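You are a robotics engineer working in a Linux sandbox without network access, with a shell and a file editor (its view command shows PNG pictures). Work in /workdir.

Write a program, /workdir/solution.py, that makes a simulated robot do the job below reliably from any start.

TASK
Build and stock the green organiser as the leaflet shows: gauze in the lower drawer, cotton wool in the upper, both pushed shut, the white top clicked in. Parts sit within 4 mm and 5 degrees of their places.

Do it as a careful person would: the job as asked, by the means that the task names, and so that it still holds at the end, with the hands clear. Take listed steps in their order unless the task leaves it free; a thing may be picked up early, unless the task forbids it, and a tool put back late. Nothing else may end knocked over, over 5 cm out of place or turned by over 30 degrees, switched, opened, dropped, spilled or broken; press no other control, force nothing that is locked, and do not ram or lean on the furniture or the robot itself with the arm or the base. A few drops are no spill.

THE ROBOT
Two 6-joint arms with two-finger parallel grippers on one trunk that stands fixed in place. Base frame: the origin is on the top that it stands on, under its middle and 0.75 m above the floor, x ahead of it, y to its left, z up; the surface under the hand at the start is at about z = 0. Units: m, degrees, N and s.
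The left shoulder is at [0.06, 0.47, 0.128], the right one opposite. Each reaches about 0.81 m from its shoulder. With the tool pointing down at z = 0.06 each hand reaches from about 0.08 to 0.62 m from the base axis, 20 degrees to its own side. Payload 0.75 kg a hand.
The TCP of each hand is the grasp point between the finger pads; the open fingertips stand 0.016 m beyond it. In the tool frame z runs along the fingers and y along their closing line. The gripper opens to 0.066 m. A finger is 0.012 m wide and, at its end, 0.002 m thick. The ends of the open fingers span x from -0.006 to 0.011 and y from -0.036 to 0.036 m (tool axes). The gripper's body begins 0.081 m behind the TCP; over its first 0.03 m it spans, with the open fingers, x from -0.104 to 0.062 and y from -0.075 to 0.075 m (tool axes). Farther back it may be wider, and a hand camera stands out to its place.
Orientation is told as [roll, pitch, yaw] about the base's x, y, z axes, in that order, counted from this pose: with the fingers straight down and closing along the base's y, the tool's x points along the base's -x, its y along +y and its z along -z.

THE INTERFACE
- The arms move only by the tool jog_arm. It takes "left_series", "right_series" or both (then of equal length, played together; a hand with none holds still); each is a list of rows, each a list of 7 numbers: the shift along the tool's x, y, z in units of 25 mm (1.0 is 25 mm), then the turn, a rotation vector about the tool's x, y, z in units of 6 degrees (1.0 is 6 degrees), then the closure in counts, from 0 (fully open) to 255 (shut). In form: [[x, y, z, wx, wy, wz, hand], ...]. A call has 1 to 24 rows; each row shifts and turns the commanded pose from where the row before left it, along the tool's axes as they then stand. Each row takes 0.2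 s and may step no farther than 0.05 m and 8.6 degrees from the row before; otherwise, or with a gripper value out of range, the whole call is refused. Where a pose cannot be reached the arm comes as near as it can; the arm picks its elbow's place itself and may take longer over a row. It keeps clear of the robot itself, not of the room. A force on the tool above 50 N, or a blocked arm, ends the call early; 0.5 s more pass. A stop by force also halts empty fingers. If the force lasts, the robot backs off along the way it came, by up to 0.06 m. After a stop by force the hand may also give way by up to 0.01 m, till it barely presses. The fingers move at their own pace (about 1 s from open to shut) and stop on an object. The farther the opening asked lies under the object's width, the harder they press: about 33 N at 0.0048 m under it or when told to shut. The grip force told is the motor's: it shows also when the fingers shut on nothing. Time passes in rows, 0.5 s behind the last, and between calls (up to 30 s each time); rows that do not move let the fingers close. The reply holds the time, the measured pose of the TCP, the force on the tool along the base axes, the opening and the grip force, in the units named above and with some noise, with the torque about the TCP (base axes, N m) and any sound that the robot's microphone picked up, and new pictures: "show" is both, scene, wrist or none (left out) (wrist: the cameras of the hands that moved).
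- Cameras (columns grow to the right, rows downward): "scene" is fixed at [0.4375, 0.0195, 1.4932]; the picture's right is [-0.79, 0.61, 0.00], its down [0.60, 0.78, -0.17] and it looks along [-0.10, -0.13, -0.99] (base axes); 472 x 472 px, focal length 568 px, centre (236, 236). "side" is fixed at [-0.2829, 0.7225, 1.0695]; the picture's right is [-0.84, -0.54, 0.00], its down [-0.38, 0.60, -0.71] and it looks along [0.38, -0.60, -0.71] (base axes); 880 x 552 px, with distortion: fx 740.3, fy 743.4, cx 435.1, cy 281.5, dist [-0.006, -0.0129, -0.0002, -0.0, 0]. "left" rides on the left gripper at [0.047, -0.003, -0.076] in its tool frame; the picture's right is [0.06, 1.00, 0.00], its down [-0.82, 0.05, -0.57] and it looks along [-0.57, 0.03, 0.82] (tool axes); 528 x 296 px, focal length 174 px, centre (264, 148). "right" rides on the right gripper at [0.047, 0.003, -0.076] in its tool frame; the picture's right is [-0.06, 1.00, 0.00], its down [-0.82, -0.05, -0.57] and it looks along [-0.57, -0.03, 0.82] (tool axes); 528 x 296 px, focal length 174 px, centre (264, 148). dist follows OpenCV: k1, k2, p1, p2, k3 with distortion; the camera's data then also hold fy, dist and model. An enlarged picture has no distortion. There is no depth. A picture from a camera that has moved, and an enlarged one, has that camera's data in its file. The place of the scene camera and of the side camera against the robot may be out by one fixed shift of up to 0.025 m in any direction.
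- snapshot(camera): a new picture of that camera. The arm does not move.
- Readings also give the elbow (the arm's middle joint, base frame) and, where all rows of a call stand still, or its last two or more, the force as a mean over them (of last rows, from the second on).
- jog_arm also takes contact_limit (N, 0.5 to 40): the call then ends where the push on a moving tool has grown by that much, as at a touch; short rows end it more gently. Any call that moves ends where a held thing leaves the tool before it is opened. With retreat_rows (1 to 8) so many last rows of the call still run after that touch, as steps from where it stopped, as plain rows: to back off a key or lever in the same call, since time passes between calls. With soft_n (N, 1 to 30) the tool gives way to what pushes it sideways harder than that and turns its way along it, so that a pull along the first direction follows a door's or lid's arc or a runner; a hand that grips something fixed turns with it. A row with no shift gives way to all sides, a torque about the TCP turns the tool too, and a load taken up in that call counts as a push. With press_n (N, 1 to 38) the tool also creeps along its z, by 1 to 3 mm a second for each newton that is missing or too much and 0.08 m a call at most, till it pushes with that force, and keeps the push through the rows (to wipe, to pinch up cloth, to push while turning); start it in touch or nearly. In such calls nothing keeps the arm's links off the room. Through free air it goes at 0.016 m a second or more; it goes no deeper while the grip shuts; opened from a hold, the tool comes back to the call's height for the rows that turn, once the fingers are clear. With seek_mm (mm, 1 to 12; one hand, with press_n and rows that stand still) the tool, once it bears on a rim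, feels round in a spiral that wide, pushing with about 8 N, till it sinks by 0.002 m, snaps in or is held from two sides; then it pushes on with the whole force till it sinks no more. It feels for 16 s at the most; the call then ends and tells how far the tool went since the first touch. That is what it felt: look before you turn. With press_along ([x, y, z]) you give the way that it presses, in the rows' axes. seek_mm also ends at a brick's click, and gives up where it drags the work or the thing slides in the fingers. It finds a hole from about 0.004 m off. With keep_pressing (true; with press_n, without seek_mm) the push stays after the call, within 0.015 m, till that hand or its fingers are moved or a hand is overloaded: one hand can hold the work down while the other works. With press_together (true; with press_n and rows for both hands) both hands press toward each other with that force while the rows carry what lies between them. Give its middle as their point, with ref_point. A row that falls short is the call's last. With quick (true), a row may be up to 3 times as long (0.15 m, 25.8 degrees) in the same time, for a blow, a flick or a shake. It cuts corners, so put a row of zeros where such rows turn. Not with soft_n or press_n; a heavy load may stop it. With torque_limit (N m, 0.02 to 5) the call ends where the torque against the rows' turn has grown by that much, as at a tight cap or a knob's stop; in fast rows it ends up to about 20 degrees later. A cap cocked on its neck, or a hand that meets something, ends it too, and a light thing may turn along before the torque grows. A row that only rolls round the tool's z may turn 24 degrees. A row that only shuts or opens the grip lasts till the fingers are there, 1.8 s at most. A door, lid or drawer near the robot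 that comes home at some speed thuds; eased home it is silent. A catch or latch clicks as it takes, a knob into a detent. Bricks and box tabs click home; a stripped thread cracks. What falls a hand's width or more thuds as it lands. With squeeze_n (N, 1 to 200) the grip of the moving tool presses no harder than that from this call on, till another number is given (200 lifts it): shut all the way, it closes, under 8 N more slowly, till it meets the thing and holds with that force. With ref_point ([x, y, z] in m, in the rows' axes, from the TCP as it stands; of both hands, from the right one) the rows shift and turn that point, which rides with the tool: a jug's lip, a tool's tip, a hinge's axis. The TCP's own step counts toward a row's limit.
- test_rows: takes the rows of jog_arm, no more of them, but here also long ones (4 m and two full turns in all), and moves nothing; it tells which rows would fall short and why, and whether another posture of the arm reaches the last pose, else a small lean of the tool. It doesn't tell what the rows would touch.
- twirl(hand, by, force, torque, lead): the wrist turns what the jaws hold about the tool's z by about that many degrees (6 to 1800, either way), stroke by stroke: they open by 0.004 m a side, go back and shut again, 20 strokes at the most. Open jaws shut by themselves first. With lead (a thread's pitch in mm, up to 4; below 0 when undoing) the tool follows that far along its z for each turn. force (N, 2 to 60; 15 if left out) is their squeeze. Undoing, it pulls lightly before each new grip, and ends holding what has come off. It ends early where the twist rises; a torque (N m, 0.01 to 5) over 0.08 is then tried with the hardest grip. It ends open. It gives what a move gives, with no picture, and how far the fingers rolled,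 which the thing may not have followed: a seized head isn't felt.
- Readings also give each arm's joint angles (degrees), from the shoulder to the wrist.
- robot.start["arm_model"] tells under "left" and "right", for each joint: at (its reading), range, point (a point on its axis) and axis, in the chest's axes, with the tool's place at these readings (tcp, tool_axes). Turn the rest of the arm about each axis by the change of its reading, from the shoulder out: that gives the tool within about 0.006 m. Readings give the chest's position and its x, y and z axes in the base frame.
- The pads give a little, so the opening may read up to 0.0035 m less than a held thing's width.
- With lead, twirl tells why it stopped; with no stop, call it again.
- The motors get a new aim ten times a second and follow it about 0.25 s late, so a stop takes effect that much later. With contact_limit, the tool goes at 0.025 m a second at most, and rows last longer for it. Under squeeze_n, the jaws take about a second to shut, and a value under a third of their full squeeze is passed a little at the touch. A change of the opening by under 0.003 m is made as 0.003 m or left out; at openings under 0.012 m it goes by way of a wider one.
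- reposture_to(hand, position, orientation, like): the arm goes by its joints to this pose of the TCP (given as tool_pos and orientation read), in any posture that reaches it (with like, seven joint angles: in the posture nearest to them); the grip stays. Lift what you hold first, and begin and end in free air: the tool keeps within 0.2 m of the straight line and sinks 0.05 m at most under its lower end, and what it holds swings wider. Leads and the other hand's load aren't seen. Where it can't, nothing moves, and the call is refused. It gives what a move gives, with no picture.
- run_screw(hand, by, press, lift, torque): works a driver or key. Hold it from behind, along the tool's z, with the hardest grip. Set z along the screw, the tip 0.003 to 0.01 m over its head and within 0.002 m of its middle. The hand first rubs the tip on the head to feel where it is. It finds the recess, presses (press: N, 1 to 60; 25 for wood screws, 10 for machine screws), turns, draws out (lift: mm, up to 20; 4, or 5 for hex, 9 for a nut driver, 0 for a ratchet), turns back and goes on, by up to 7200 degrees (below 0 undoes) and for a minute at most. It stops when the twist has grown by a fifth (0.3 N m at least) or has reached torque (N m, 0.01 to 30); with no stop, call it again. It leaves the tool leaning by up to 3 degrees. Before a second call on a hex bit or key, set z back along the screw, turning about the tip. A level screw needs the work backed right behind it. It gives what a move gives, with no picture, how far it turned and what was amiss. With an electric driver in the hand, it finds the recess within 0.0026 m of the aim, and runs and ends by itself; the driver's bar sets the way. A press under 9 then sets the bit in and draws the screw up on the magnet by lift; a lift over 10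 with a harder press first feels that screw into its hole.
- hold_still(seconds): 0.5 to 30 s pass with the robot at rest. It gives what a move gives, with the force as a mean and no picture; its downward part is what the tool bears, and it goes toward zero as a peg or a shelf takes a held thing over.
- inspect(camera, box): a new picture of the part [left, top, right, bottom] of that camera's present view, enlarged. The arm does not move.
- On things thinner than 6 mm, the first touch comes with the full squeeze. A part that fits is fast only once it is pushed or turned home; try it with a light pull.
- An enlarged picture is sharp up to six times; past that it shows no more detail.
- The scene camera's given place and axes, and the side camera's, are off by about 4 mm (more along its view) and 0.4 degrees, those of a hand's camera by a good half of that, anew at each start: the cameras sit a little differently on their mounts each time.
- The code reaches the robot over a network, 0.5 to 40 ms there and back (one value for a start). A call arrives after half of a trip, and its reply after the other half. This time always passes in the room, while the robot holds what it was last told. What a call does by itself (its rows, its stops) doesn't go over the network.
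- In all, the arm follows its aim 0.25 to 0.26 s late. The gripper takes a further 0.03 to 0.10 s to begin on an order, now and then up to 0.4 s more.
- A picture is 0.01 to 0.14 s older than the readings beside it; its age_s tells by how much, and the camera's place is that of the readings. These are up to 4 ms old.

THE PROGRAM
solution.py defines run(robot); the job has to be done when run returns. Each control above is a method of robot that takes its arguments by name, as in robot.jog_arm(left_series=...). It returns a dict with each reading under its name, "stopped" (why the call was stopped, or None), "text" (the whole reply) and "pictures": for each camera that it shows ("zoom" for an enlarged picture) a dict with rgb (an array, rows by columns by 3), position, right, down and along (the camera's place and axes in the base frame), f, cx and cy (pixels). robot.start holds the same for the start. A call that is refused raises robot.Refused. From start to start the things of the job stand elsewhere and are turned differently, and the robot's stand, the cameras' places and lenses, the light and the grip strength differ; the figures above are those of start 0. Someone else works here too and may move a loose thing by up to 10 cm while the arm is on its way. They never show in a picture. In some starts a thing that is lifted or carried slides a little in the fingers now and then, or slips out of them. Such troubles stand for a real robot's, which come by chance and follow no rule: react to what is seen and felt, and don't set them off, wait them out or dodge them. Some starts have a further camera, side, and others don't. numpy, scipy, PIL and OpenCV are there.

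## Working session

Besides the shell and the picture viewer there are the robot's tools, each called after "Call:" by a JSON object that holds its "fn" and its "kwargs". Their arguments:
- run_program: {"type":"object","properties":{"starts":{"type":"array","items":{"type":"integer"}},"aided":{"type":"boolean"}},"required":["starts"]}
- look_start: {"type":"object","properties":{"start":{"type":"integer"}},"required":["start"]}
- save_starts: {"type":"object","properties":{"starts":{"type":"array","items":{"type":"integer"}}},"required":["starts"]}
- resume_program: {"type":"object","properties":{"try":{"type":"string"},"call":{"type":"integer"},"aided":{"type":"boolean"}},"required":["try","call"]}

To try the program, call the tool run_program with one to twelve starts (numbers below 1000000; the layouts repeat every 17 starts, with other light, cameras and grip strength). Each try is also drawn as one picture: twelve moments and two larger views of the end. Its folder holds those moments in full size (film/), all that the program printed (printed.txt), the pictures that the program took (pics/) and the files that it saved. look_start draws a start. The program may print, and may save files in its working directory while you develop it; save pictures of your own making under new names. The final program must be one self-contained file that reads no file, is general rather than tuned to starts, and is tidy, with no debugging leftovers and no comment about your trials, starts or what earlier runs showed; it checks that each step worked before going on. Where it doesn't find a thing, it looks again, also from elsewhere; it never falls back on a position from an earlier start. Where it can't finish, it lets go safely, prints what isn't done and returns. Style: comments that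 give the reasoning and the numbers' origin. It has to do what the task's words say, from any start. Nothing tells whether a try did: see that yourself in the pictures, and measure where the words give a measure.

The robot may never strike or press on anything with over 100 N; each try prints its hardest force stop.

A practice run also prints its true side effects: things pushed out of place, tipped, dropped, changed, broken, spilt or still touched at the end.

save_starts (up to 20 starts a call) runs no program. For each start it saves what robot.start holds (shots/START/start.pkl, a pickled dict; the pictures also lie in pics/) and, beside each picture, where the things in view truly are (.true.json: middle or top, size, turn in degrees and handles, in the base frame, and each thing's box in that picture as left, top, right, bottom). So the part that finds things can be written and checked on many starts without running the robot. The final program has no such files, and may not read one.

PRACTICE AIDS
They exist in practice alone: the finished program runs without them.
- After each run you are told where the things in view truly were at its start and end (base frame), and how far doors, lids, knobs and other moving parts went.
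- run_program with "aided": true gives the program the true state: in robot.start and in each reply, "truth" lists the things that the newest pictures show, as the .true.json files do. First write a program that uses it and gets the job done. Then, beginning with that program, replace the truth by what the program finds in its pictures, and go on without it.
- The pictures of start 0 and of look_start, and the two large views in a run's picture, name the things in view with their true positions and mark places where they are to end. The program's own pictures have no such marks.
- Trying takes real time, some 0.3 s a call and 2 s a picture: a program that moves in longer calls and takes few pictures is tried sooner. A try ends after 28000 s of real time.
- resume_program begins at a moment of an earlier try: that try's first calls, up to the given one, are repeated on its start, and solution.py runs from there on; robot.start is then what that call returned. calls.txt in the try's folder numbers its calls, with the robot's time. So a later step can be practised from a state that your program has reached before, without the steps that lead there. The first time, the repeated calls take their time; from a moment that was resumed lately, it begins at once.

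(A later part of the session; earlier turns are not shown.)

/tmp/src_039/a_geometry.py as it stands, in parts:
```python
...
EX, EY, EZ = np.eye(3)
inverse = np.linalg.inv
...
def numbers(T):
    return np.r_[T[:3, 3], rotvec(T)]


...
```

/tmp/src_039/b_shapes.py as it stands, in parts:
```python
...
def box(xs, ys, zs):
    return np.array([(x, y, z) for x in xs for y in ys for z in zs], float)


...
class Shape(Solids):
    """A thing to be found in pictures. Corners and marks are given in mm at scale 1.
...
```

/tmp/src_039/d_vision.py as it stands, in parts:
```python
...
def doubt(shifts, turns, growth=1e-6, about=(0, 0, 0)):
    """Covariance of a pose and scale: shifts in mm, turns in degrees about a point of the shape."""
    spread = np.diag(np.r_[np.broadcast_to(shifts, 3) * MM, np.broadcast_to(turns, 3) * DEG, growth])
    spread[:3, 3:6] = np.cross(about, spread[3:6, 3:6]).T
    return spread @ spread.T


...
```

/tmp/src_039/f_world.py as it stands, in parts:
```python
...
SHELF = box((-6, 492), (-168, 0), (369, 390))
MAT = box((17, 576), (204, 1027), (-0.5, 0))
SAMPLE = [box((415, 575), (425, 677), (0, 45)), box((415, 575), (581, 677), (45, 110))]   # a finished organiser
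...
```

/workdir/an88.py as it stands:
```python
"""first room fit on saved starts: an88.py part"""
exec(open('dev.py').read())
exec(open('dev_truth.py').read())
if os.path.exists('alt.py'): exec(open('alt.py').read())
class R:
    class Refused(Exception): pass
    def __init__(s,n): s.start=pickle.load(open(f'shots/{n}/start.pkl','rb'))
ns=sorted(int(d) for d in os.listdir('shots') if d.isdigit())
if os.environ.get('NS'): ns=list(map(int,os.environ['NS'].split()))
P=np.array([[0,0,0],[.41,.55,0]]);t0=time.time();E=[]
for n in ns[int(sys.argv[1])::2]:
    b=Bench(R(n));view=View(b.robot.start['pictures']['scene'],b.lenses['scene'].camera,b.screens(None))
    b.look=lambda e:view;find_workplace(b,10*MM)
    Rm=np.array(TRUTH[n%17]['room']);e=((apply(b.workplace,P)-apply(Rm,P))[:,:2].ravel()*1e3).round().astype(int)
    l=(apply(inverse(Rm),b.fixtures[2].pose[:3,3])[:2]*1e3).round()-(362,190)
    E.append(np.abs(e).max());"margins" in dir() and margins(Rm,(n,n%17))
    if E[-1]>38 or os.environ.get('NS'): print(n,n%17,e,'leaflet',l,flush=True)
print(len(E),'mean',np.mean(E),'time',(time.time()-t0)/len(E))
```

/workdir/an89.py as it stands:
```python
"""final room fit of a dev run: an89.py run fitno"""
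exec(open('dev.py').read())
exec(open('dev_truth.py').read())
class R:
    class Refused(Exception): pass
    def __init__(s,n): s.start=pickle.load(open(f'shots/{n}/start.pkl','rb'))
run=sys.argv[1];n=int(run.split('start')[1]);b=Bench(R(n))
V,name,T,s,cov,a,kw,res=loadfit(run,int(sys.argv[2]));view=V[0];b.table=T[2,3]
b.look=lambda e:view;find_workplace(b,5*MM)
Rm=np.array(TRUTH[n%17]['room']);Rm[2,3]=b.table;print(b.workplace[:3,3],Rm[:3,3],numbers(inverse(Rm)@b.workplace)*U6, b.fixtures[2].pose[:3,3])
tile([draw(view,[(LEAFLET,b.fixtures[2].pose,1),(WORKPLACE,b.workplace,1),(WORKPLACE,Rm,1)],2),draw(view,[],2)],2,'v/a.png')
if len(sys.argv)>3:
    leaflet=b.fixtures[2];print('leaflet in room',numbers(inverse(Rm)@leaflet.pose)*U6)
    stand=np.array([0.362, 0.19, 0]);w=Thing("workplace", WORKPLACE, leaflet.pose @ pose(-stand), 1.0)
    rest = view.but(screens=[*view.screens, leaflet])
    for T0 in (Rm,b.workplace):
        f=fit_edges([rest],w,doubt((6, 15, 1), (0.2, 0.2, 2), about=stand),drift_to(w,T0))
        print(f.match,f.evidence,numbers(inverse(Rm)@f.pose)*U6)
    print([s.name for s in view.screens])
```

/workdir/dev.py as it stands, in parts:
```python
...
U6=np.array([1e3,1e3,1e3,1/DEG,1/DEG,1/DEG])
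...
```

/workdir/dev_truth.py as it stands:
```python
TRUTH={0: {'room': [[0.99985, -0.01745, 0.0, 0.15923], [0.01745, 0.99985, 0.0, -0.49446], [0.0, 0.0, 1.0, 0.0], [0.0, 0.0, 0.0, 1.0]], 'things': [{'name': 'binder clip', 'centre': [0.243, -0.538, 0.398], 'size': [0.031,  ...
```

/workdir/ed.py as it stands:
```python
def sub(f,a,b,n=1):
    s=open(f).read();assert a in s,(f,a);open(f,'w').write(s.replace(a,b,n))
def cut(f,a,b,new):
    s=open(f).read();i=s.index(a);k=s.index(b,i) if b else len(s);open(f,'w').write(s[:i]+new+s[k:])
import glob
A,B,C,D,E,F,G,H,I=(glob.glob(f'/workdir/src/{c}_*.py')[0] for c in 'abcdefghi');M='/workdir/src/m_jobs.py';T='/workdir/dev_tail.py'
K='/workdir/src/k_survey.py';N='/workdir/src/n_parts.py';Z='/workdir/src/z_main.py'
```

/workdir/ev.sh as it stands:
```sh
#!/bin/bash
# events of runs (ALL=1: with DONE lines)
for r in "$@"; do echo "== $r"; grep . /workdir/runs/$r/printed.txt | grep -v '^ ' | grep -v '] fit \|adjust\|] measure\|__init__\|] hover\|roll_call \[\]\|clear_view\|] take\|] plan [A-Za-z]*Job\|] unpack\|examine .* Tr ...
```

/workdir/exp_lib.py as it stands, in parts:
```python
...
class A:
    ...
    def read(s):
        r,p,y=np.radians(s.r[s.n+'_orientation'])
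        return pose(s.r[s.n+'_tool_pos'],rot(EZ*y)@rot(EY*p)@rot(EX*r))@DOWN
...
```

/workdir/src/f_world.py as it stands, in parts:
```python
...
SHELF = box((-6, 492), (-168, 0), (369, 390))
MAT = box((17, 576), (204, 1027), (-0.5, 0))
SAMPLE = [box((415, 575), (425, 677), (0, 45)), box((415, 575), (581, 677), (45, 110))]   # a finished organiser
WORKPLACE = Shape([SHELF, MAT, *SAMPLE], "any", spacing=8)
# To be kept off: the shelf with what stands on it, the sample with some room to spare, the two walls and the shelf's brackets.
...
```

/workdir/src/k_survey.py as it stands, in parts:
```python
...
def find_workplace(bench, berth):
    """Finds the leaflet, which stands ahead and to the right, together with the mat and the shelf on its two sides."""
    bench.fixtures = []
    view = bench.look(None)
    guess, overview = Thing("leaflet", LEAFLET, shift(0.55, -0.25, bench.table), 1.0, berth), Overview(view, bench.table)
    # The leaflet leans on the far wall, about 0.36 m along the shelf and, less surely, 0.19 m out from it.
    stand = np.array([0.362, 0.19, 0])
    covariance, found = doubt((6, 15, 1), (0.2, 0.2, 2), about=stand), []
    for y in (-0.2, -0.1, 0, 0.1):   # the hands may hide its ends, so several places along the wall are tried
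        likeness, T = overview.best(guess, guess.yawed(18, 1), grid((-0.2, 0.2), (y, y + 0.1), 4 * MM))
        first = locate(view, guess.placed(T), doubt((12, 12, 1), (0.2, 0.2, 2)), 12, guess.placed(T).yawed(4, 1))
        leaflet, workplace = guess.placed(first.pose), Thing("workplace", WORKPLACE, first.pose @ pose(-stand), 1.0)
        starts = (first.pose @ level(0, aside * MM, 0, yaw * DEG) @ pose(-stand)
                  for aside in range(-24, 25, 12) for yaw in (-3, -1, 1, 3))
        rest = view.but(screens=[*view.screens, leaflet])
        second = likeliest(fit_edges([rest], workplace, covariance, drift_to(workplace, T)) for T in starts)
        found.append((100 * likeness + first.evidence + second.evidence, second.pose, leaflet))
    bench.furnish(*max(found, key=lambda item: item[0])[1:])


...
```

```bash
cd /workdir && cat an77.py; cat par.sh; sed -n '/^def colour_maps/,/^def [a-z]/p' src/d_vision.py; python3 - <<'EOF'
exec(open('dev.py').read())
exec(open('dev_truth.py').read())
for k in range(17):
    print(k,TRUTH[k]['leaflet'] if np.ndim(TRUTH[k]['leaflet'])<2 else (numbers(inverse(np.array(TRUTH[k]['room']))@np.array(TRUTH[k]['leaflet']))*U6)[[0,1,5]], (numbers(np.array(TRUTH[k]['room']))*U6)[[0,1,5]])
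EOF
```

```text
"""workplace benchmark on the runs' pictures: an77.py part"""
exec(open('dev.py').read())
exec(open('dev_truth.py').read())
if os.path.exists('alt.py'): exec(open('alt.py').read())
cases=pickle.load(open('ws.pkl','rb'))
class B:
    def furnish(s,T,l): s.T,s.l=T,l
_loc=locate
def locate(view,thing,*a,**k):
    f=_loc(view,thing,*a,**k);LOG.append((thing.pose,f));return f
P=np.array([[0,0,0],[.41,.55,0]]);t0=time.time();E=[]
for r,k,n,i in cases[int(sys.argv[1])::2]:
    LOG=[];V,_,T,*_=loadfit(r,k);b=B();b.table=T[2,3]
    b.look=lambda e:V[0];find_workplace(b,.005);R=np.array(TRUTH[n%17]['room'])
    err=lambda T:((apply(T,P)-apply(R,P))[:,:2].ravel()*1e3).round().astype(int)
    E.append((i,np.abs(err(b.T)).max()));"margins" in dir() and margins(R,(r,k,n%17))
    if np.abs(err(b.T)).max()>(12 if i else 32): print(r,k,n%17,'coarse',err(LOG[-1][0]),'fine',err(b.T),round(LOG[-1][1].match,2),flush=True)
E=np.array(E);print('mean',E[E[:,0]>0,1].mean(),E[E[:,0]==0,1].mean(),(time.time()-t0)/len(E))
#!/bin/bash
# par.sh script args... : runs halves in parallel
s=$1; shift; a=("$@"); h=$(( (${#a[@]}+1)/2 ))
export OMP_NUM_THREADS=1 OPENBLAS_NUM_THREADS=1
timeout -s INT ${T:-550} python3 $s "${a[@]:0:$h}" > /tmp/o1 2>&1 &
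timeout -s INT ${T:-550} python3 $s "${a[@]:$h}" > /tmp/o2 2>&1; wait; cat /tmp/o1 /tmp/o2 | cut -c1-${W:-220}
def colour_maps(view):
    """How well each pixel fits each colour that the models name, from 0 to 1."""
    def ramp(values, no, yes):
        return np.clip((values - no) / (yes - no), 0, 1)

    log = np.log(view.smooth + 5)
    light = log.mean(-1)
    tint = log - light[..., None]
    chroma = np.abs(tint).max(-1)
    cast = np.median(tint[chroma <= max(0.15, np.percentile(chroma, 20))], axis=0)   # most of the room is grey
    red, green, blue = np.moveaxis(tint - cast, -1, 0)
    green, warm, light = green - (red + blue) / 2, red - blue, light - np.percentile(light, 97)
    grey, blue = ramp(green, 0.14, 0.07) * ramp(abs(warm - 0.03), 0.3, 0.14), ramp(warm + green.clip(0), -0.2, -0.45)
    white, bright = grey * ramp(light, -1.15, -0.75), grey * ramp(light, -0.45, -0.2)
    return {"green": ramp(green, 0.08, 0.17), "knob": ramp(green, 0.06, 0.15), "white": white, "bright": bright,
            "pale": (white + bright) / 2, "wood": ramp(warm, 0.15, 0.33),
            "brown": ramp(warm, 0.05, 0.2) * ramp(light, -0.6, -0.95),
            "label": np.maximum(white, blue) * ndimage.maximum_filter(ndimage.uniform_filter(blue, 4), 31)}


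def edge_motion(view, shape, T, scale, index, pixels, normals):
0 [358.07 196.52  -3.31] [ 159.23 -494.46    1.  ]
1 [354.05 188.31   2.47] [ 193.23 -439.46    1.  ]
2 [365.07 191.27  -1.99] [ 244.76 -452.41    3.  ]
3 [357.44 171.37  -0.36] [ 226.48 -434.92    2.  ]
4 [358.86 189.76   2.44] [ 192. -453.    0.]
5 [361.69 196.17   0.8 ] [ 265.75 -412.92    6.  ]
6 [359.06 164.96   0.54] [ 240.39 -406.41    5.  ]
7 [365.06 201.84   0.29] [ 197. -426.    0.]
8 [368.56 200.96  -0.48] [ 196. -456.    0.]
9 [363.64 195.81  -0.92] [ 178.24 -453.94   -5.  ]
10 [365.56 202.65   0.35] [ 236.39 -475.41    5.  ]
11 [363.73 204.6   -0.18] [ 187.47 -462.72   -3.  ]
12 [366.43 203.3    0.  ] [ 179.47 -460.72   -3.  ]
13 [357.06 183.16   1.89] [ 251.39 -406.41    5.  ]
14 [360.82 170.33   1.56] [ 194.62 -519.13   -2.  ]
15 [368.72 195.83  -0.79] [ 235.39 -492.41    5.  ]
16 [367.75 201.51  -0.39] [ 170.34 -451.32   -4.  ]
```

```bash
cd /workdir && sed -n '/^def edge_offers/,/^class Fit/p' src/d_vision.py; sed -n '/^class Shape/,/^def \|^class [A-R]/p' src/b_shapes.py; grep -n "^CHANCE" src/*; grep -l "ws.pkl" *.py
```

```text
def edge_offers(view, shape, T, scale, reach):
    """Across each visible edge point of the shape, the picture's strongest edges within `reach` px:
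    their offsets (px) and merits (0 to 1), followed by what edge_motion gives."""
    index, pixels, normals = view.edges(shape, T, scale)
    if len(index) < 3:
        return None
    offsets = np.arange(-reach - 1, reach + 1.01, 0.5)
    lengthwise = normals[:, None, None, ::-1] * (-1, 1) * np.array([-2, -1, 0, 1, 2])[:, None]
    spots = pixels[:, None, None] + normals[:, None, None] * offsets[:, None, None] + lengthwise
    profile = sample(view.smooth, spots).mean(2)
    slope = profile[:, 2:] - profile[:, :-2]
    shade = slope.mean(-1)
    strength = np.sqrt(shade ** 2 + 2 * ((slope - shade[..., None]) ** 2).sum(-1))
    before, here, after = strength[:, :-2], strength[:, 1:-1], strength[:, 2:]
    place = offsets[2:-2] + 0.25 * (after - before) / np.maximum(2 * here - before - after, 1e-6)
    contrast = here / (profile[:, 2:-2].mean(-1) + 20)
    merit = np.where((here >= before) & (here > after), contrast ** 2 / (contrast ** 2 + 0.03 ** 2), 0)
    merit *= np.sqrt(here / (here.max(1, keepdims=True) + 1e-6))

    points = apply(T, shape.points[index] * scale)
    lighter = ((view.pixels(points + MM * shape.lighter[index] @ T[:3, :3].T) - pixels) * normals).sum(1)
    merit *= np.where(shade[:, 1:-1] * np.sign(lighter)[:, None] < -0.7 * here, 0.35, 1)
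    best = np.argsort(-merit, axis=1)[:, :4]
    return (np.take_along_axis(place, best, 1), np.take_along_axis(merit, best, 1),
            *edge_motion(view, shape, T, scale, index, pixels, normals))


def doubt(shifts, turns, growth=1e-6, about=(0, 0, 0)):
    """Covariance of a pose and scale: shifts in mm, turns in degrees about a point of the shape."""
    spread = np.diag(np.r_[np.broadcast_to(shifts, 3) * MM, np.broadcast_to(turns, 3) * DEG, growth])
    spread[:3, 3:6] = np.cross(about, spread[3:6, 3:6]).T
    return spread @ spread.T


CHANCE = 0.3             # the share of a shape's edges that a wrong pose finds in a busy picture


@dataclass
class Fit:
class Shape(Solids):
    """A thing to be found in pictures. Corners and marks are given in mm at scale 1.

    paint: a colour's name, or a function that names the colour of each point in mm.
    marks: printed or punched outlines, as rows of point, direction, lighter side and the face's normal.
    rounded: whether its edges show only where they are its outline.
    roughness: by how many mm the real outline strays from the model's.
    """

    def __init__(self, corner_sets, paint, marks=(), spacing=3.0, rounded=False, roughness=0.0):
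        super().__init__([np.asarray(corners, float) * MM for corners in corner_sets])
        self.roughness = roughness * MM
        self._sample_edges(spacing * MM)
        marks = np.reshape(marks, (-1, 4, 3))
        self.points = np.vstack([self.points, marks[:, 0] * MM])
        self.along = np.vstack([self.along, unit(marks[:, 1])])
        self.lighter = np.vstack([self.lighter, unit(marks[:, 2])])
        self.faces = np.vstack([self.faces, marks[:, [3, 3]]])
        self.round = np.r_[self.round | rounded, np.zeros(len(marks), bool)]
        self.weight = np.r_[self.weight, np.ones(len(marks))]
        self._sample_faces(2 * spacing * MM)
        self.colours = np.array([paint(*p) if callable(paint) else paint for p in self.skin / MM])

    def _sample_edges(self, spacing):
        ends, parts, faces, first = [], [], [], 0
        for hull, corners in zip(self.hulls, self.corner_sets):
            for a, b, i, j in creases(hull):
                count = round(norm(corners[i] - corners[j]) / spacing + 0.1)
                parts += list((np.arange(count) + 0.5) / max(count, 1))
                ends += [(first + i, first + j)] * count
                faces += [hull.equations[[a, b], :3]] * count
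            first += len(corners)
        ends, parts, faces = np.array(ends), np.array(parts), np.array(faces)
        start, span = self.corners[ends[:, 0]], self.corners[ends[:, 1]] - self.corners[ends[:, 0]]
        points, along = start + span * parts[:, None], unit(span)

        # Where solids touch, an edge may be flush or a hollow corner: probe a circle round it.
        angles = (np.arange(24) + 0.5) * math.pi / 12
        across = np.cross(along, faces[:, 0])
        filled = np.mean([self.distance(points + 0.2 * MM * (math.cos(a) * faces[:, 0] + math.sin(a) * across)) < 0
                          for a in angles], axis=0)
        bend = np.arccos(np.clip((faces[:, 0] * faces[:, 1]).sum(1), -1, 1))
        outward = unit(faces.sum(1))
        free = self.distance(points + 0.2 * MM * outward) > 0
        ridge = free & (filled < (math.pi - bend) / (2 * math.pi) + 0.06)
        hollow = (filled > 0.62) & (filled < 0.9)
        # Light comes from above, so along a ridge the face that looks up is the lighter one.
        upward = (faces[:, :, 2].max(1) > 0.8) & ridge & (bend > 50 * DEG)
        lighter = -unit(outward * (1, 1, 0)) * upward[:, None]
        faces[hollow] = 0

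        keep = ridge | hollow
        self.ends, self.parts = ends[keep], parts[keep]
        self.points, self.along, self.faces = points[keep], along[keep], faces[keep]
        self.lighter, self.round = lighter[keep], (ridge & (bend < 35 * DEG))[keep]
        self.weight = np.where(hollow, 0.25, 1.0)[keep]

    def _sample_faces(self, spacing):
        random = np.random.default_rng(0)
        triangles = np.vstack([c[h.simplices] for h, c in zip(self.hulls, self.corner_sets)])
        normals = np.vstack([h.equations[:, :3] for h in self.hulls])
        areas = np.linalg.norm(np.cross(triangles[:, 1] - triangles[:, 0], triangles[:, 2] - triangles[:, 0]), axis=1) / 2
        count = int(np.clip(areas.sum() / spacing ** 2, 300, 1500))
        which = np.searchsorted(np.cumsum(areas), (np.arange(count) + 0.5) / count * areas.sum())
        points = np.einsum("nk,nkj->nj", random.dirichlet(np.ones(3), count), triangles[which])
        outside = self.distance(points + 0.2 * MM * normals[which]) > 0
        self.skin, self.skin_normals = points[outside], normals[which][outside]

    def edges_seen(self, eye):
        """Indices of the edge points that show from the eye (in the shape's frame)."""
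        rays = unit(eye - self.points)
        facing = np.einsum("nkj,nj->nk", self.faces, rays)
        index = np.flatnonzero((facing.max(1) >= 0) & (~self.round | (facing.min(1) <= 0)))
        lifted = self.points[index] + 0.1 * MM * self.faces[index].sum(1) + 0.3 * MM * rays[index]
        return index[~self.cut(eye, lifted)]

    def skin_seen(self, eye):
        index = np.flatnonzero((unit(eye - self.skin) * self.skin_normals).sum(1) > 0.2)
        return index[~self.cut(eye, self.skin[index] + 0.2 * MM * self.skin_normals[index])]
src/d_vision.py:150:CHANCE = 0.3             # the share of a shape's edges that a wrong pose finds in a busy picture
an77.py
an78.py
mkws.py
```

```bash
cd /workdir && grep -n "marks\|^def " src/c_models.py src/b_shapes.py; sed -n '/^def outline/,/^$/p' src/*.py; cat mkws.py
```

```text
src/c_models.py:24:def groove(x, y, facing, foot, height):
src/c_models.py:31:def floor_holes():
src/c_models.py:34:    marks = []
src/c_models.py:42:                    marks.append([point, (-a * s, b * c, 0), (b * c, a * s, 0), EZ])
src/c_models.py:43:    return marks
src/c_models.py:46:def make_shell():
src/c_models.py:71:def divider_solids(length, height, grooves=()):
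src/c_models.py:80:def make_drawer():
src/c_models.py:91:def make_top():
src/c_models.py:101:def make_bottle():
src/c_models.py:111:def make_cotton():
src/b_shapes.py:7:def box(xs, ys, zs):
src/b_shapes.py:11:def grid(xs, ys, step):
src/b_shapes.py:15:def prism(outline, zs):
src/b_shapes.py:19:def ring(radius, z, count=24):
src/b_shapes.py:24:def drum(radius, foot, top):
src/b_shapes.py:28:def creases(hull):
src/b_shapes.py:97:def solids_mm(*corner_sets):
src/b_shapes.py:102:    """A thing to be found in pictures. Corners and marks are given in mm at scale 1.
src/b_shapes.py:105:    marks: printed or punched outlines, as rows of point, direction, lighter side and the face's normal.
src/b_shapes.py:110:    def __init__(self, corner_sets, paint, marks=(), spacing=3.0, rounded=False, roughness=0.0):
src/b_shapes.py:114:        marks = np.reshape(marks, (-1, 4, 3))
src/b_shapes.py:115:        self.points = np.vstack([self.points, marks[:, 0] * MM])
src/b_shapes.py:116:        self.along = np.vstack([self.along, unit(marks[:, 1])])
src/b_shapes.py:117:        self.lighter = np.vstack([self.lighter, unit(marks[:, 2])])
src/b_shapes.py:118:        self.faces = np.vstack([self.faces, marks[:, [3, 3]]])
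src/b_shapes.py:119:        self.round = np.r_[self.round | rounded, np.zeros(len(marks), bool)]
src/b_shapes.py:120:        self.weight = np.r_[self.weight, np.ones(len(marks))]
exec(open('dev.py').read())
import re
out=[];seen=set()
for f in sorted(glob.glob('runs/0[23]*/printed.txt'))[::-1]:
    r=f.split('/')[1];n=int(r.split('start')[1])
    ks=[int(k) for k in re.findall(r'fit (\d+) leaflet',open(f).read())]
    for i,k in enumerate(ks):
        if (n,i) in seen and i==0 or not os.path.exists(f'runs/{r}/f{k:03d}.pkl'): continue
        seen.add((n,i));out.append((r,k,n,i))
pickle.dump(out,open('ws.pkl','wb'));print(len(out))
```

```bash
cd /workdir && cat > mkws.py <<'EOF'
exec(open('dev.py').read())
import re
out=[];seen=set()
for f in sorted(glob.glob('runs/0[234]*/printed.txt'))[::-1]:
    r=f.split('/')[1];n=int(r.split('start')[1])
    ks=list({c:int(k) for c,k in re.findall(r'c(\d+)\] fit (\d+) leaflet',open(f).read())}.values())
    for i,k in enumerate(ks):
        if (n,i) in seen or not os.path.exists(f'runs/{r}/f{k:03d}.pkl'): continue
        seen.add((n,i));out.append((r,k,n,i))
pickle.dump([o for o in out if o[3]],open('ws.pkl','wb'));print(len(out),sum(o[3]>0 for o in out))
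EOF
python3 mkws.py; sed -i 's/,E\[E\[:,0\]==0,1\].mean()//' an77.py; ls alt.py 2>/dev/null; ./par.sh an77.py 0 1
```

```text
179 89
042_start255 32 0 coarse [379 354 426 317] fine [-25  40  17   8] 0.33
039_start229 26 8 coarse [382 309 372 316] fine [15 -1 12  1] 0.4
039_start227 26 6 coarse [350 320 427 265] fine [ -3 -23  -8 -20] 0.29
036_start195 26 8 coarse [399 322 480 251] fine [ 7  4 14 -1] 0.4
032_start193 27 6 coarse [338 254 338 254] fine [  0  -4 -14   4] 0.49
030_start177 27 7 coarse [365 315 355 322] fine [ -5  -3 -14   4] 0.5
023_start104 27 2 coarse [365 326 395 306] fine [15 -3 17 -4] 0.42
mean 8.688888888888888 4.0399937947591145
026_start108 27 6 coarse [338 262 338 262] fine [-10  -1 -15   2] 0.36
mean 6.840909090909091 4.130853550000624
```

```bash
cd /workdir && cp -r src /tmp/src_042 && PYTHONPATH=. python3 - <<'EOF'
from ed import *
sub(F,'''MAT = box((17, 576), (204, 1027), (-0.5, 0))
''','''MAT = [((x, y, 0), EY, side * EX, EZ) for x, side in ((17, -1), (576, 1)) for y in range(208, 1027, 8)]   # black, so its
MAT += [((x, y, 0), EX, side * EY, EZ) for y, side in ((204, -1), (1027, 1)) for x in range(21, 576, 8)]   # outside is lighter
''')
sub(F,'Shape([SHELF, MAT, *SAMPLE], "any", spacing=8)','Shape([SHELF, *SAMPLE], "any", MAT, spacing=8)')
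EOF
./par.sh an77.py 0 1
```

```text
039_start229 26 8 coarse [382 309 372 316] fine [ 8  6 13  2] 0.4
039_start227 26 6 coarse [350 320 427 265] fine [ -2 -23  -7 -20] 0.29
036_start195 26 8 coarse [399 322 480 251] fine [ 7  4 14 -1] 0.4
030_start177 27 7 coarse [365 315 355 322] fine [ -4  -3 -13   4] 0.5
026_start144 27 8 coarse [438 382 466 360] fine [13 -6  1  3] 0.36
023_start104 27 2 coarse [365 326 395 306] fine [ 9 -2 15 -6] 0.42
mean 7.6 3.664826832877265
mean 6.7727272727272725 3.6864374659278174
```

```bash
cd /workdir && sed -i "s/b=Bench(R(n))$/b=Bench(R(255))/" an89.py && python3 an89.py 039_start227 26 1
```

```text
[ 0.24 -0.43 -0.01] [ 0.24 -0.41 -0.01] [ -4.31 -22.32  -0.97   0.08  -0.09   0.44] [ 0.59 -0.21 -0.01]
leaflet in room [364.11 169.9   -0.12  -0.01   0.     0.5 ]
0.35254210541103786 0.8901513384783799 [-4.07 -0.03 -1.12  0.17 -0.1   0.53]
0.33904852425857335 1.5247649920162825 [ -4.37 -22.3   -1.02   0.08  -0.1    0.43]
['shell', '', '', '', '', '', '', '', '', '', '']
```

View /workdir/v/a.png

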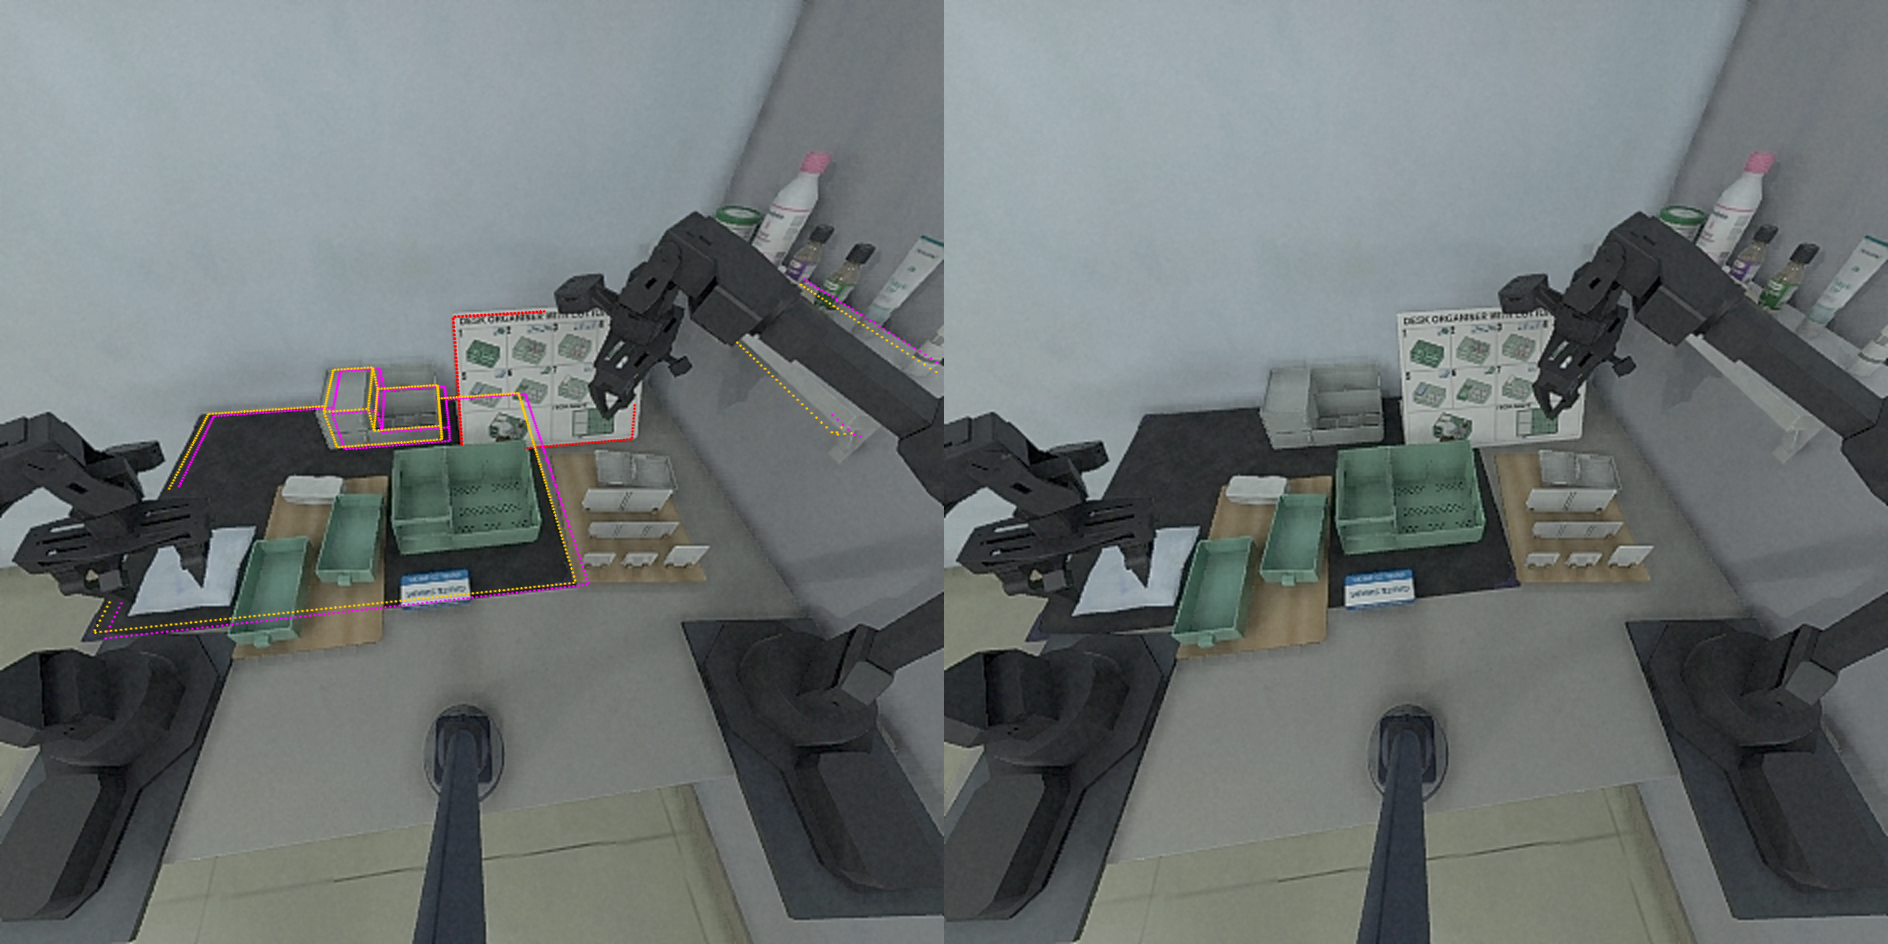

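```bash
cd /workdir && sed -n '/^def edge_motion/,/^def edge_offers/p' src/d_vision.py; cat > alt.py <<'EOF'
WORKPLACE = Shape([SHELF, *SAMPLE], "any", [m for m in MAT if m[1][1]], spacing=8)
EOF
./par.sh an77.py 0 1
```

```text
def edge_motion(view, shape, T, scale, index, pixels, normals):
    """The edge points' weights, and how each moves across its edge with the shape's shift, turn and growth."""
    local = shape.points[index] * scale
    points = apply(T, local)
    eye_frame = apply(inverse(view.camera), points)
    pull = np.c_[normals, -(normals * eye_frame[:, :2]).sum(1) / eye_frame[:, 2]] * view.f / eye_frame[:, 2:]
    pull = pull @ view.camera[:3, :3].T @ T[:3, :3]
    # Points that crowd together in the picture tell no more than a few would.
    apart = np.linalg.norm(view.pixels(points + 3 * MM * shape.along[index] @ T[:3, :3].T) - pixels, axis=1)
    return shape.weight[index] * np.minimum(apart / 4, 1), np.c_[pull, np.cross(local, pull), (local * pull).sum(1)]


def edge_offers(view, shape, T, scale, reach):
042_start255 32 0 coarse [379 354 426 317] fine [-20  23   5   4] 0.33
039_start229 26 8 coarse [382 309 372 316] fine [ 9  5 14  1] 0.4
039_start227 26 6 coarse [350 320 427 265] fine [ -2 -22  -7 -19] 0.29
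036_start195 26 8 coarse [399 322 480 251] fine [ 7  4 14 -2] 0.4
023_start104 27 2 coarse [365 326 395 306] fine [  9  -8  16 -12] 0.42
mean 8.177777777777777 3.5386421256595186
042_start248 32 10 coarse [330 337 320 344] fine [-13  -1  -8  -3] 0.4
mean 6.909090909090909 3.5831061113964426
```

```bash
cd /workdir && rm alt.py && PYTHONPATH=. python3 - <<'EOF'
from ed import *
sub(K,'doubt((6, 15, 1), (0.2, 0.2, 2), about=stand)','doubt((8, 22, 1), (0.2, 0.2, 3.5), about=stand)')
sub(K,'for yaw in (-3, -1, 1, 3))','for yaw in range(-6, 7, 2))')
EOF
./par.sh an77.py 0 1
```

```text
039_start229 26 8 coarse [382 309 372 316] fine [ 8  6 13  2] 0.4
039_start227 26 6 coarse [350 320 427 265] fine [ -3 -23  -7 -20] 0.29
036_start195 26 8 coarse [399 322 480 251] fine [ 7  4 14 -1] 0.4
030_start177 27 7 coarse [365 315 355 322] fine [ -4  -3 -14   4] 0.5
023_start104 27 2 coarse [365 326 395 306] fine [ 9 -2 15 -6] 0.42
mean 7.511111111111111 5.893856202231513
042_start248 32 10 coarse [330 337 320 344] fine [-13  -1  -8  -4] 0.4
mean 7.0227272727272725 5.989128069444136
```

```bash
cd /workdir && ls shots | wc -l; T=575 NS="$(ls shots | grep '^[0-9]*$' | sort -n | tail -150 | tr '\n' ' ')" ./par.sh an88.py 0 1 | awk '/mean/{print;next}{s=$0; gsub(/[\[\]]/," ",s); split(s,a," "); m=0; for(i=3;i<=6;i++){v=a[i]<0?-a[i]:a[i]; if(v>m)m=v}; if(m>34)print}'
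```

```text
80
40 mean 15.05 time 5.191737657785415
40 mean 14.65 time 5.319405901432037
```

```bash
cd /workdir && W=200 ./ev.sh $(ls runs | grep '^042_' | grep -v 255) | grep -v '^$' | sed 's/get_bearings shell err//; s/\[(.*//' | cut -c1-200
```

```text
== 042_start240
[259s c43]  [-0.06 3.25 0.23 -0.05 -0.02 0.71] 1.026/1.021 room [1.16 -2.15 -0.54]
[1457s c529] STOPPED stopped in row 5 (left hand): the held thing left the tool; the commanded pose is now the measured one
cotton wool: it has slipped from the fingers
[1606s c585] plan SetAside bottle right cost [13.21]
[1627s c587] plan SetAside bottle right cost [13.21]
[1688s c610] do DONE SetAside bottle 82.0s
[1764s c610] plan SetAside bottle right cost [0.7]
[1812s c614] plan SetAside bottle right cost [0.78]
[1844s c633] do DONE SetAside bottle 79.8s
top: the shell is not where it should be
[2160s c813] SOUND heard: snap
The organiser is built and stocked.
[2178s c822] VERDICT tld(0,0,1;0) lld(-1,0,1;0) lsd(0,0,1;1) lsd(0,1,1;1) tsd(0,0,1;1) gd(-1,-1,1;0) gd(-1,-1,1;0) gau(0,-2,1;0) fol(0,-1,2;0) spi(0,1,1) ot(0,0,2;0)
[2178s c822] end
== 042_start242
[350s c51]  [0.32 -0.71 0.05 -0.09 -0.53 -0.26] 1.024/1.025 room [-3.24 -2.92 -0.03]
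[1985s c663] SOUND heard: snap
The organiser is built and stocked.
[2001s c673] VERDICT tld(0,0,1;0) lld(0,0,1;0) lsd(-1,0,1;0) lsd(-1,0,1;0) tsd(0,0,1;0) gd(-1,-1,1;0) gd(-1,1,0;0) gau(3,1,1;1) fol(0,-1,1;-1) spi(0,0,1) ot(0,0,1;0)
[2001s c673] end
== 042_start246
[278s c48]  [-4.58 5.78 -1.47 0. -0.03 -0.08] 1.021/1.017 room [5.92 11.38 0.03]
[1936s c693] SOUND heard: snap
The organiser is built and stocked.
[1958s c703] VERDICT tld(1,0,1;0) lld(0,0,1;0) lsd(1,0,1;1) lsd(0,0,1;1) tsd(1,-1,1;0) gd(2,-1,1;0) gd(2,-1,1;0) gau(3,-2,1;0) fol(3,0,2;0) spi(1,0,1) ot(1,-1,0;0)
[1958s c703] end
== 042_start247
[278s c50]  [-3.19 4.12 2.5 0.02 0.1 0.73] 1.052/1.054 room [2.67 0.09 -0.18]
[2047s c677] SOUND heard: snap
The organiser is built and stocked.
[2060s c685] VERDICT tld(0,0,1;0) lld(0,0,1;0) lsd(0,0,1;0) lsd(1,0,1;0) tsd(-1,-1,1;0) gd(1,-1,1;0) gd(0,-4,0;0) gau(-1,-2,1;0) fol(-3,-1,1;0) spi(-2,0,1) ot(0,0,0;0)
[2060s c685] end
== 042_start248
[290s c48]  [1.59 -5.9 1.97 -0.12 -0.01 0.41] 1.011/1.017 room [-11.93 -0.41 -0.39]
[1836s c672] SOUND heard: snap
The organiser is built and stocked.
[1870s c682] VERDICT tld(1,-2,1;0) lld(0,-1,1;0) lsd(0,-1,1;-1) lsd(-1,-2,1;-1) tsd(0,-2,1;0) gd(0,-1,1;-1) gd(-1,0,1;0) gau(0,2,1;0) fol(0,5,2;0) spi(1,-2,1) ot(0,1,0;-1)
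[1870s c682] end
== 042_start249
[283s c49]  [-0.5 -0.76 1.1 0.06 -0.09 -0.11] 1.117/1.129 room [0.72 1.37 0.77]
[1863s c663] SOUND heard: snap
The organiser is built and stocked.
[1879s c672] VERDICT tld(0,-1,1;0) lld(0,0,1;0) lsd(0,0,1;0) lsd(1,-1,1;0) tsd(0,0,1;0) gd(-1,0,1;0) gd(1,0,1;0) gau(2,-2,1;2) fol(0,1,2;0) spi(0,-1,1) ot(0,1,1;0)
[1879s c672] end
== 042_start250
[335s c57]  [-5.15 -1.78 -0.86 0.23 -0.02 0.92] 1.029/1.017 room [-5.02 8.07 -0.04]
[640s c97] plan ShiftRack tall long divider right cost [1.63]
[662s c99] plan ShiftRack tall long divider right cost [1.63]
[698s c115] do DONE ShiftRack tall long divider 58.0s
[1309s c379] plan SetAside bottle right cost [0.0]
[1319s c381] plan SetAside bottle right cost [0.0]
[1340s c393] STOPPED stopped in row 6 (right hand): the held thing left the tool; the commanded pose is now the measured one
[1340s c393] SOUND heard: thud
bottle: the right arm was stopped in row 6 (right hand): the held thing left the tool; the commanded pose is now the measured one
[1366s c402] examine bottle False at [19.11 -2.21 5.66] err 18.7s
[1414s c408] plan SetAside bottle left cost [2.72]
[1461s c429] do DONE SetAside bottle 151.9s
[2011s c689] STOPPED stopped in row 5 (right hand): the held thing left the tool; the commanded pose is now the measured one
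bottle: the right arm was stopped in row 5 (right hand): the held thing left the tool; the commanded pose is now the measured one
[2247s c809] STOPPED stopped in row 10 (right hand): the force on the tool passed its limit at 50 N (the readings are from after the stop); the commanded pose is now the measured one
top: the right arm was stopped in row 10 (right hand): the force on the tool passed its limit at 50 N (the readings are from after the stop); the commanded pose is now the measured one
top: no click was heard
top: the shell has moved
[2421s c902] SOUND heard: snap
The organiser is built and stocked.
[2436s c911] VERDICT tld(0,1,1;0) lld(0,0,1;0) lsd(-1,1,1;0) lsd(0,1,1;1) tsd(0,1,1;-1) gd(-2,0,1;0) gd(-1,0,1;0) gau(1,3,2;0) fol(-2,3,2;0) spi(1,4,1) ot(0,0,1;0)
[2436s c911] end
== 042_start251
[314s c50]  [-0.42 0.8 -1.07 -0.07 -0.2 0.44] 1.077/1.067 room [-4.22 -3.16 -0.21]
[2022s c688] SOUND heard: snap
The organiser is built and stocked.
[2042s c696] VERDICT tld(0,0,1;0) lld(0,0,1;0) lsd(1,0,1;1) lsd(1,2,1;1) tsd(-1,0,1;1) gd(1,-1,1;0) gd(1,-1,0;1) gau(0,-1,2;0) fol(1,3,1;1) spi(0,1,1) ot(0,0,1;0)
[2042s c696] end
== 042_start252
[313s c51]  [-3.52 -1.48 -0.81 -0.28 0.13 -0.02] 1.054/1.054 room [-2.33 1.29 0.03]
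upper drawer: the shell has moved
[1868s c691] SOUND heard: snap
The organiser is built and stocked.
[1888s c700] VERDICT tld(0,-1,1;0) lld(1,0,1;0) lsd(-1,0,1;-1) lsd(1,-1,1;-1) tsd(1,0,1;0) gd(1,0,1;0) gd(0,0,1;0) gau(2,-1,2;1) fol(-1,2,2;0) spi(1,-1,1) ot(0,0,1;0)
[1888s c700] end
== 042_start253
[312s c48]  [-0.56 5.15 2.28 -0.01 -0.04 0.19] 1.113/1.121 room [4.17 4.81 -0.26]
[627s c94] examine top False at [32. 39.8 1.06] err 11.1s
[639s c95] examine top False at [32.2 40. 1.06] err 11.5s
[650s c96] examine top False at [26.4 40. 1.06] err 11.4s
[683s c101] examine top False at [18.6 -14.2 1.06] err 14.2s
[692s c102] examine top False at [18.6 -14. 1.06] err 9.6s
lower drawer: the shell has moved
[1779s c491] plan SetAside gauze right cost [6.22]
[1784s c491] plan SetAside gauze right cost [7.18]
[1791s c491] plan ShiftShell shell right cost [2.17]
[1807s c493] plan ShiftShell shell right cost [2.17]
[1853s c514] do DONE ShiftShell shell 62.1s
[2560s c874] SOUND heard: snap
The organiser is built and stocked.
[2577s c883] VERDICT tld(0,-1,1;0) lld(0,-2,1;0) lsd(0,-1,1;0) lsd(0,0,1;0) tsd(0,0,1;0) gd(1,0,1;0) gd(-1,0,1;0) gau(0,-2,2;0) fol(-2,1,2;0) spi(0,-1,1) ot(0,0,1;0)
[2577s c883] end
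== 042_start254
[308s c49]  [5.2 -0.06 2.51 0.18 -0.35 -0.76] 1.140/1.142 room [-2.53 -3.2 -0.24]
[1579s c409] plan ShiftShell shell right cost [3.53]
[1602s c411] plan ShiftShell shell right cost [3.53]
[1647s c432] do DONE ShiftShell shell 68.3s
[2325s c776] SOUND heard: snap
The organiser is built and stocked.
[2339s c785] VERDICT tld(-1,0,1;0) lld(0,0,1;0) lsd(0,1,1;0) lsd(1,1,1;0) tsd(0,0,1;0) gd(-1,-1,1;0) gd(1,0,1;0) gau(0,2,2;0) fol(-1,5,3;0) spi(0,1,1) ot(-1,0,2;0)
[2339s c785] end
```

```bash
cd /workdir && cat job.sh; ./job.sh 042_start247 'DrawerJob upper' | cut -c1-250 | tail -22; ./job.sh 042_start247 'StockJob cotton' | cut -c1-250 | tail -8
```

```text
#!/bin/bash
# job.sh run 'pattern of plan line' : measures of that job
awk "/plan $2/{p=1} p; /DONE [A-Za-z]*Job/{p=0}" /workdir/runs/$1/printed.txt | grep -v "${3:-] fit}\|roll_call \[\]\|__init__" | sed 's/  */ /g; s/\[ /[/g; s/ cam \[[^]]*\]//; s/ z \[[0-9., -]*\] shell.*//; s/ sd .*//; s/ at \[.* z / z /; s/ x \[.*//; s/^\[[0-9]*s //; s/measure //' | cut -c1-130
c443] plan DrawerJob upper drawer left cost [0.82] z [0. 0. -1.]
c453] take ('width', 0.0019, 31.6) 16.5s
c462] [-75.33 -162.81 118.27 0.84 0.58 0.03] ERR [-1.15 1.49 2.85] yaw 0.0 tilt 3
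c467] [-76.8 -163.05 65.74 -3.02 0.98 -1.26] ERR [-2.68 2.63 -1.01] yaw -0.3 tilt 3
c473] [-81.93 -158.92 48.94 0.25 0.2 -8.1 ] ERR [-2.57 2.84 -1.02] yaw -0.1 tilt 0
c479] [-75.68 -138.65 47.89 -0.12 0.19 0.28] ERR [-1.83 2.92 -1.08] yaw 0.3 tilt 0
c484] [-74.59 -127.55 48.27 0.17 -0.12 0.34] ERR [-2.03 3.16 -0.72] yaw 0.3 tilt 0
c489] [-74.23 -106.3 48.36 0.02 -0.06 0.14] ERR [-1.01 2.38 -0.61] yaw 0.1 tilt 0
c496] [-74.88 -60.11 46.79 0.17 0.19 0.16] ERR [-1.01 2.43 -0.27] yaw 0.2 tilt 0
c510] [-74.37 -62.58 48.1 -0.33 -0.22 -0.04] ERR [-0.64 0.01 1.15] yaw -0.0 tilt 0
c511] reach_for right cost [0.38] z [0.68 -0.12 -0.72] width 0.0 35.8s
c517] [-74.69 -3.14 46.29 0.49 -0.09 -0.27] ERR [-0.45 1.59 -0.84] yaw 0.7 tilt 0
c517] do DONE DrawerJob upper drawer [0.85 2.49 1.07] 205.1s
c519] plan StockJob cotton wool left cost [3.87] z [-0. -0.34 -0.94]
c528] take ('width', 0.0332, 5.6) 15.0s
c539] [-72.78 0.15 118.56 -2.47 -3.16 179.25] ERR [0.04 -0.23 8.83] yaw 0.3 tilt 2
c542] [-76.01 -1.82 103.25 -0.41 0.14 -179.83] ERR [-0.16 -0.44 8.73] yaw 1.2 tilt 0
c551] [-76.69 -2.13 52.75 0.79 -0.1 -0.63] ERR [-0.12 0.23 2.6 ] yaw -0.6 tilt 0
c551] do DONE StockJob cotton wool [3.11 1.48 5.48] 88.6s
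```

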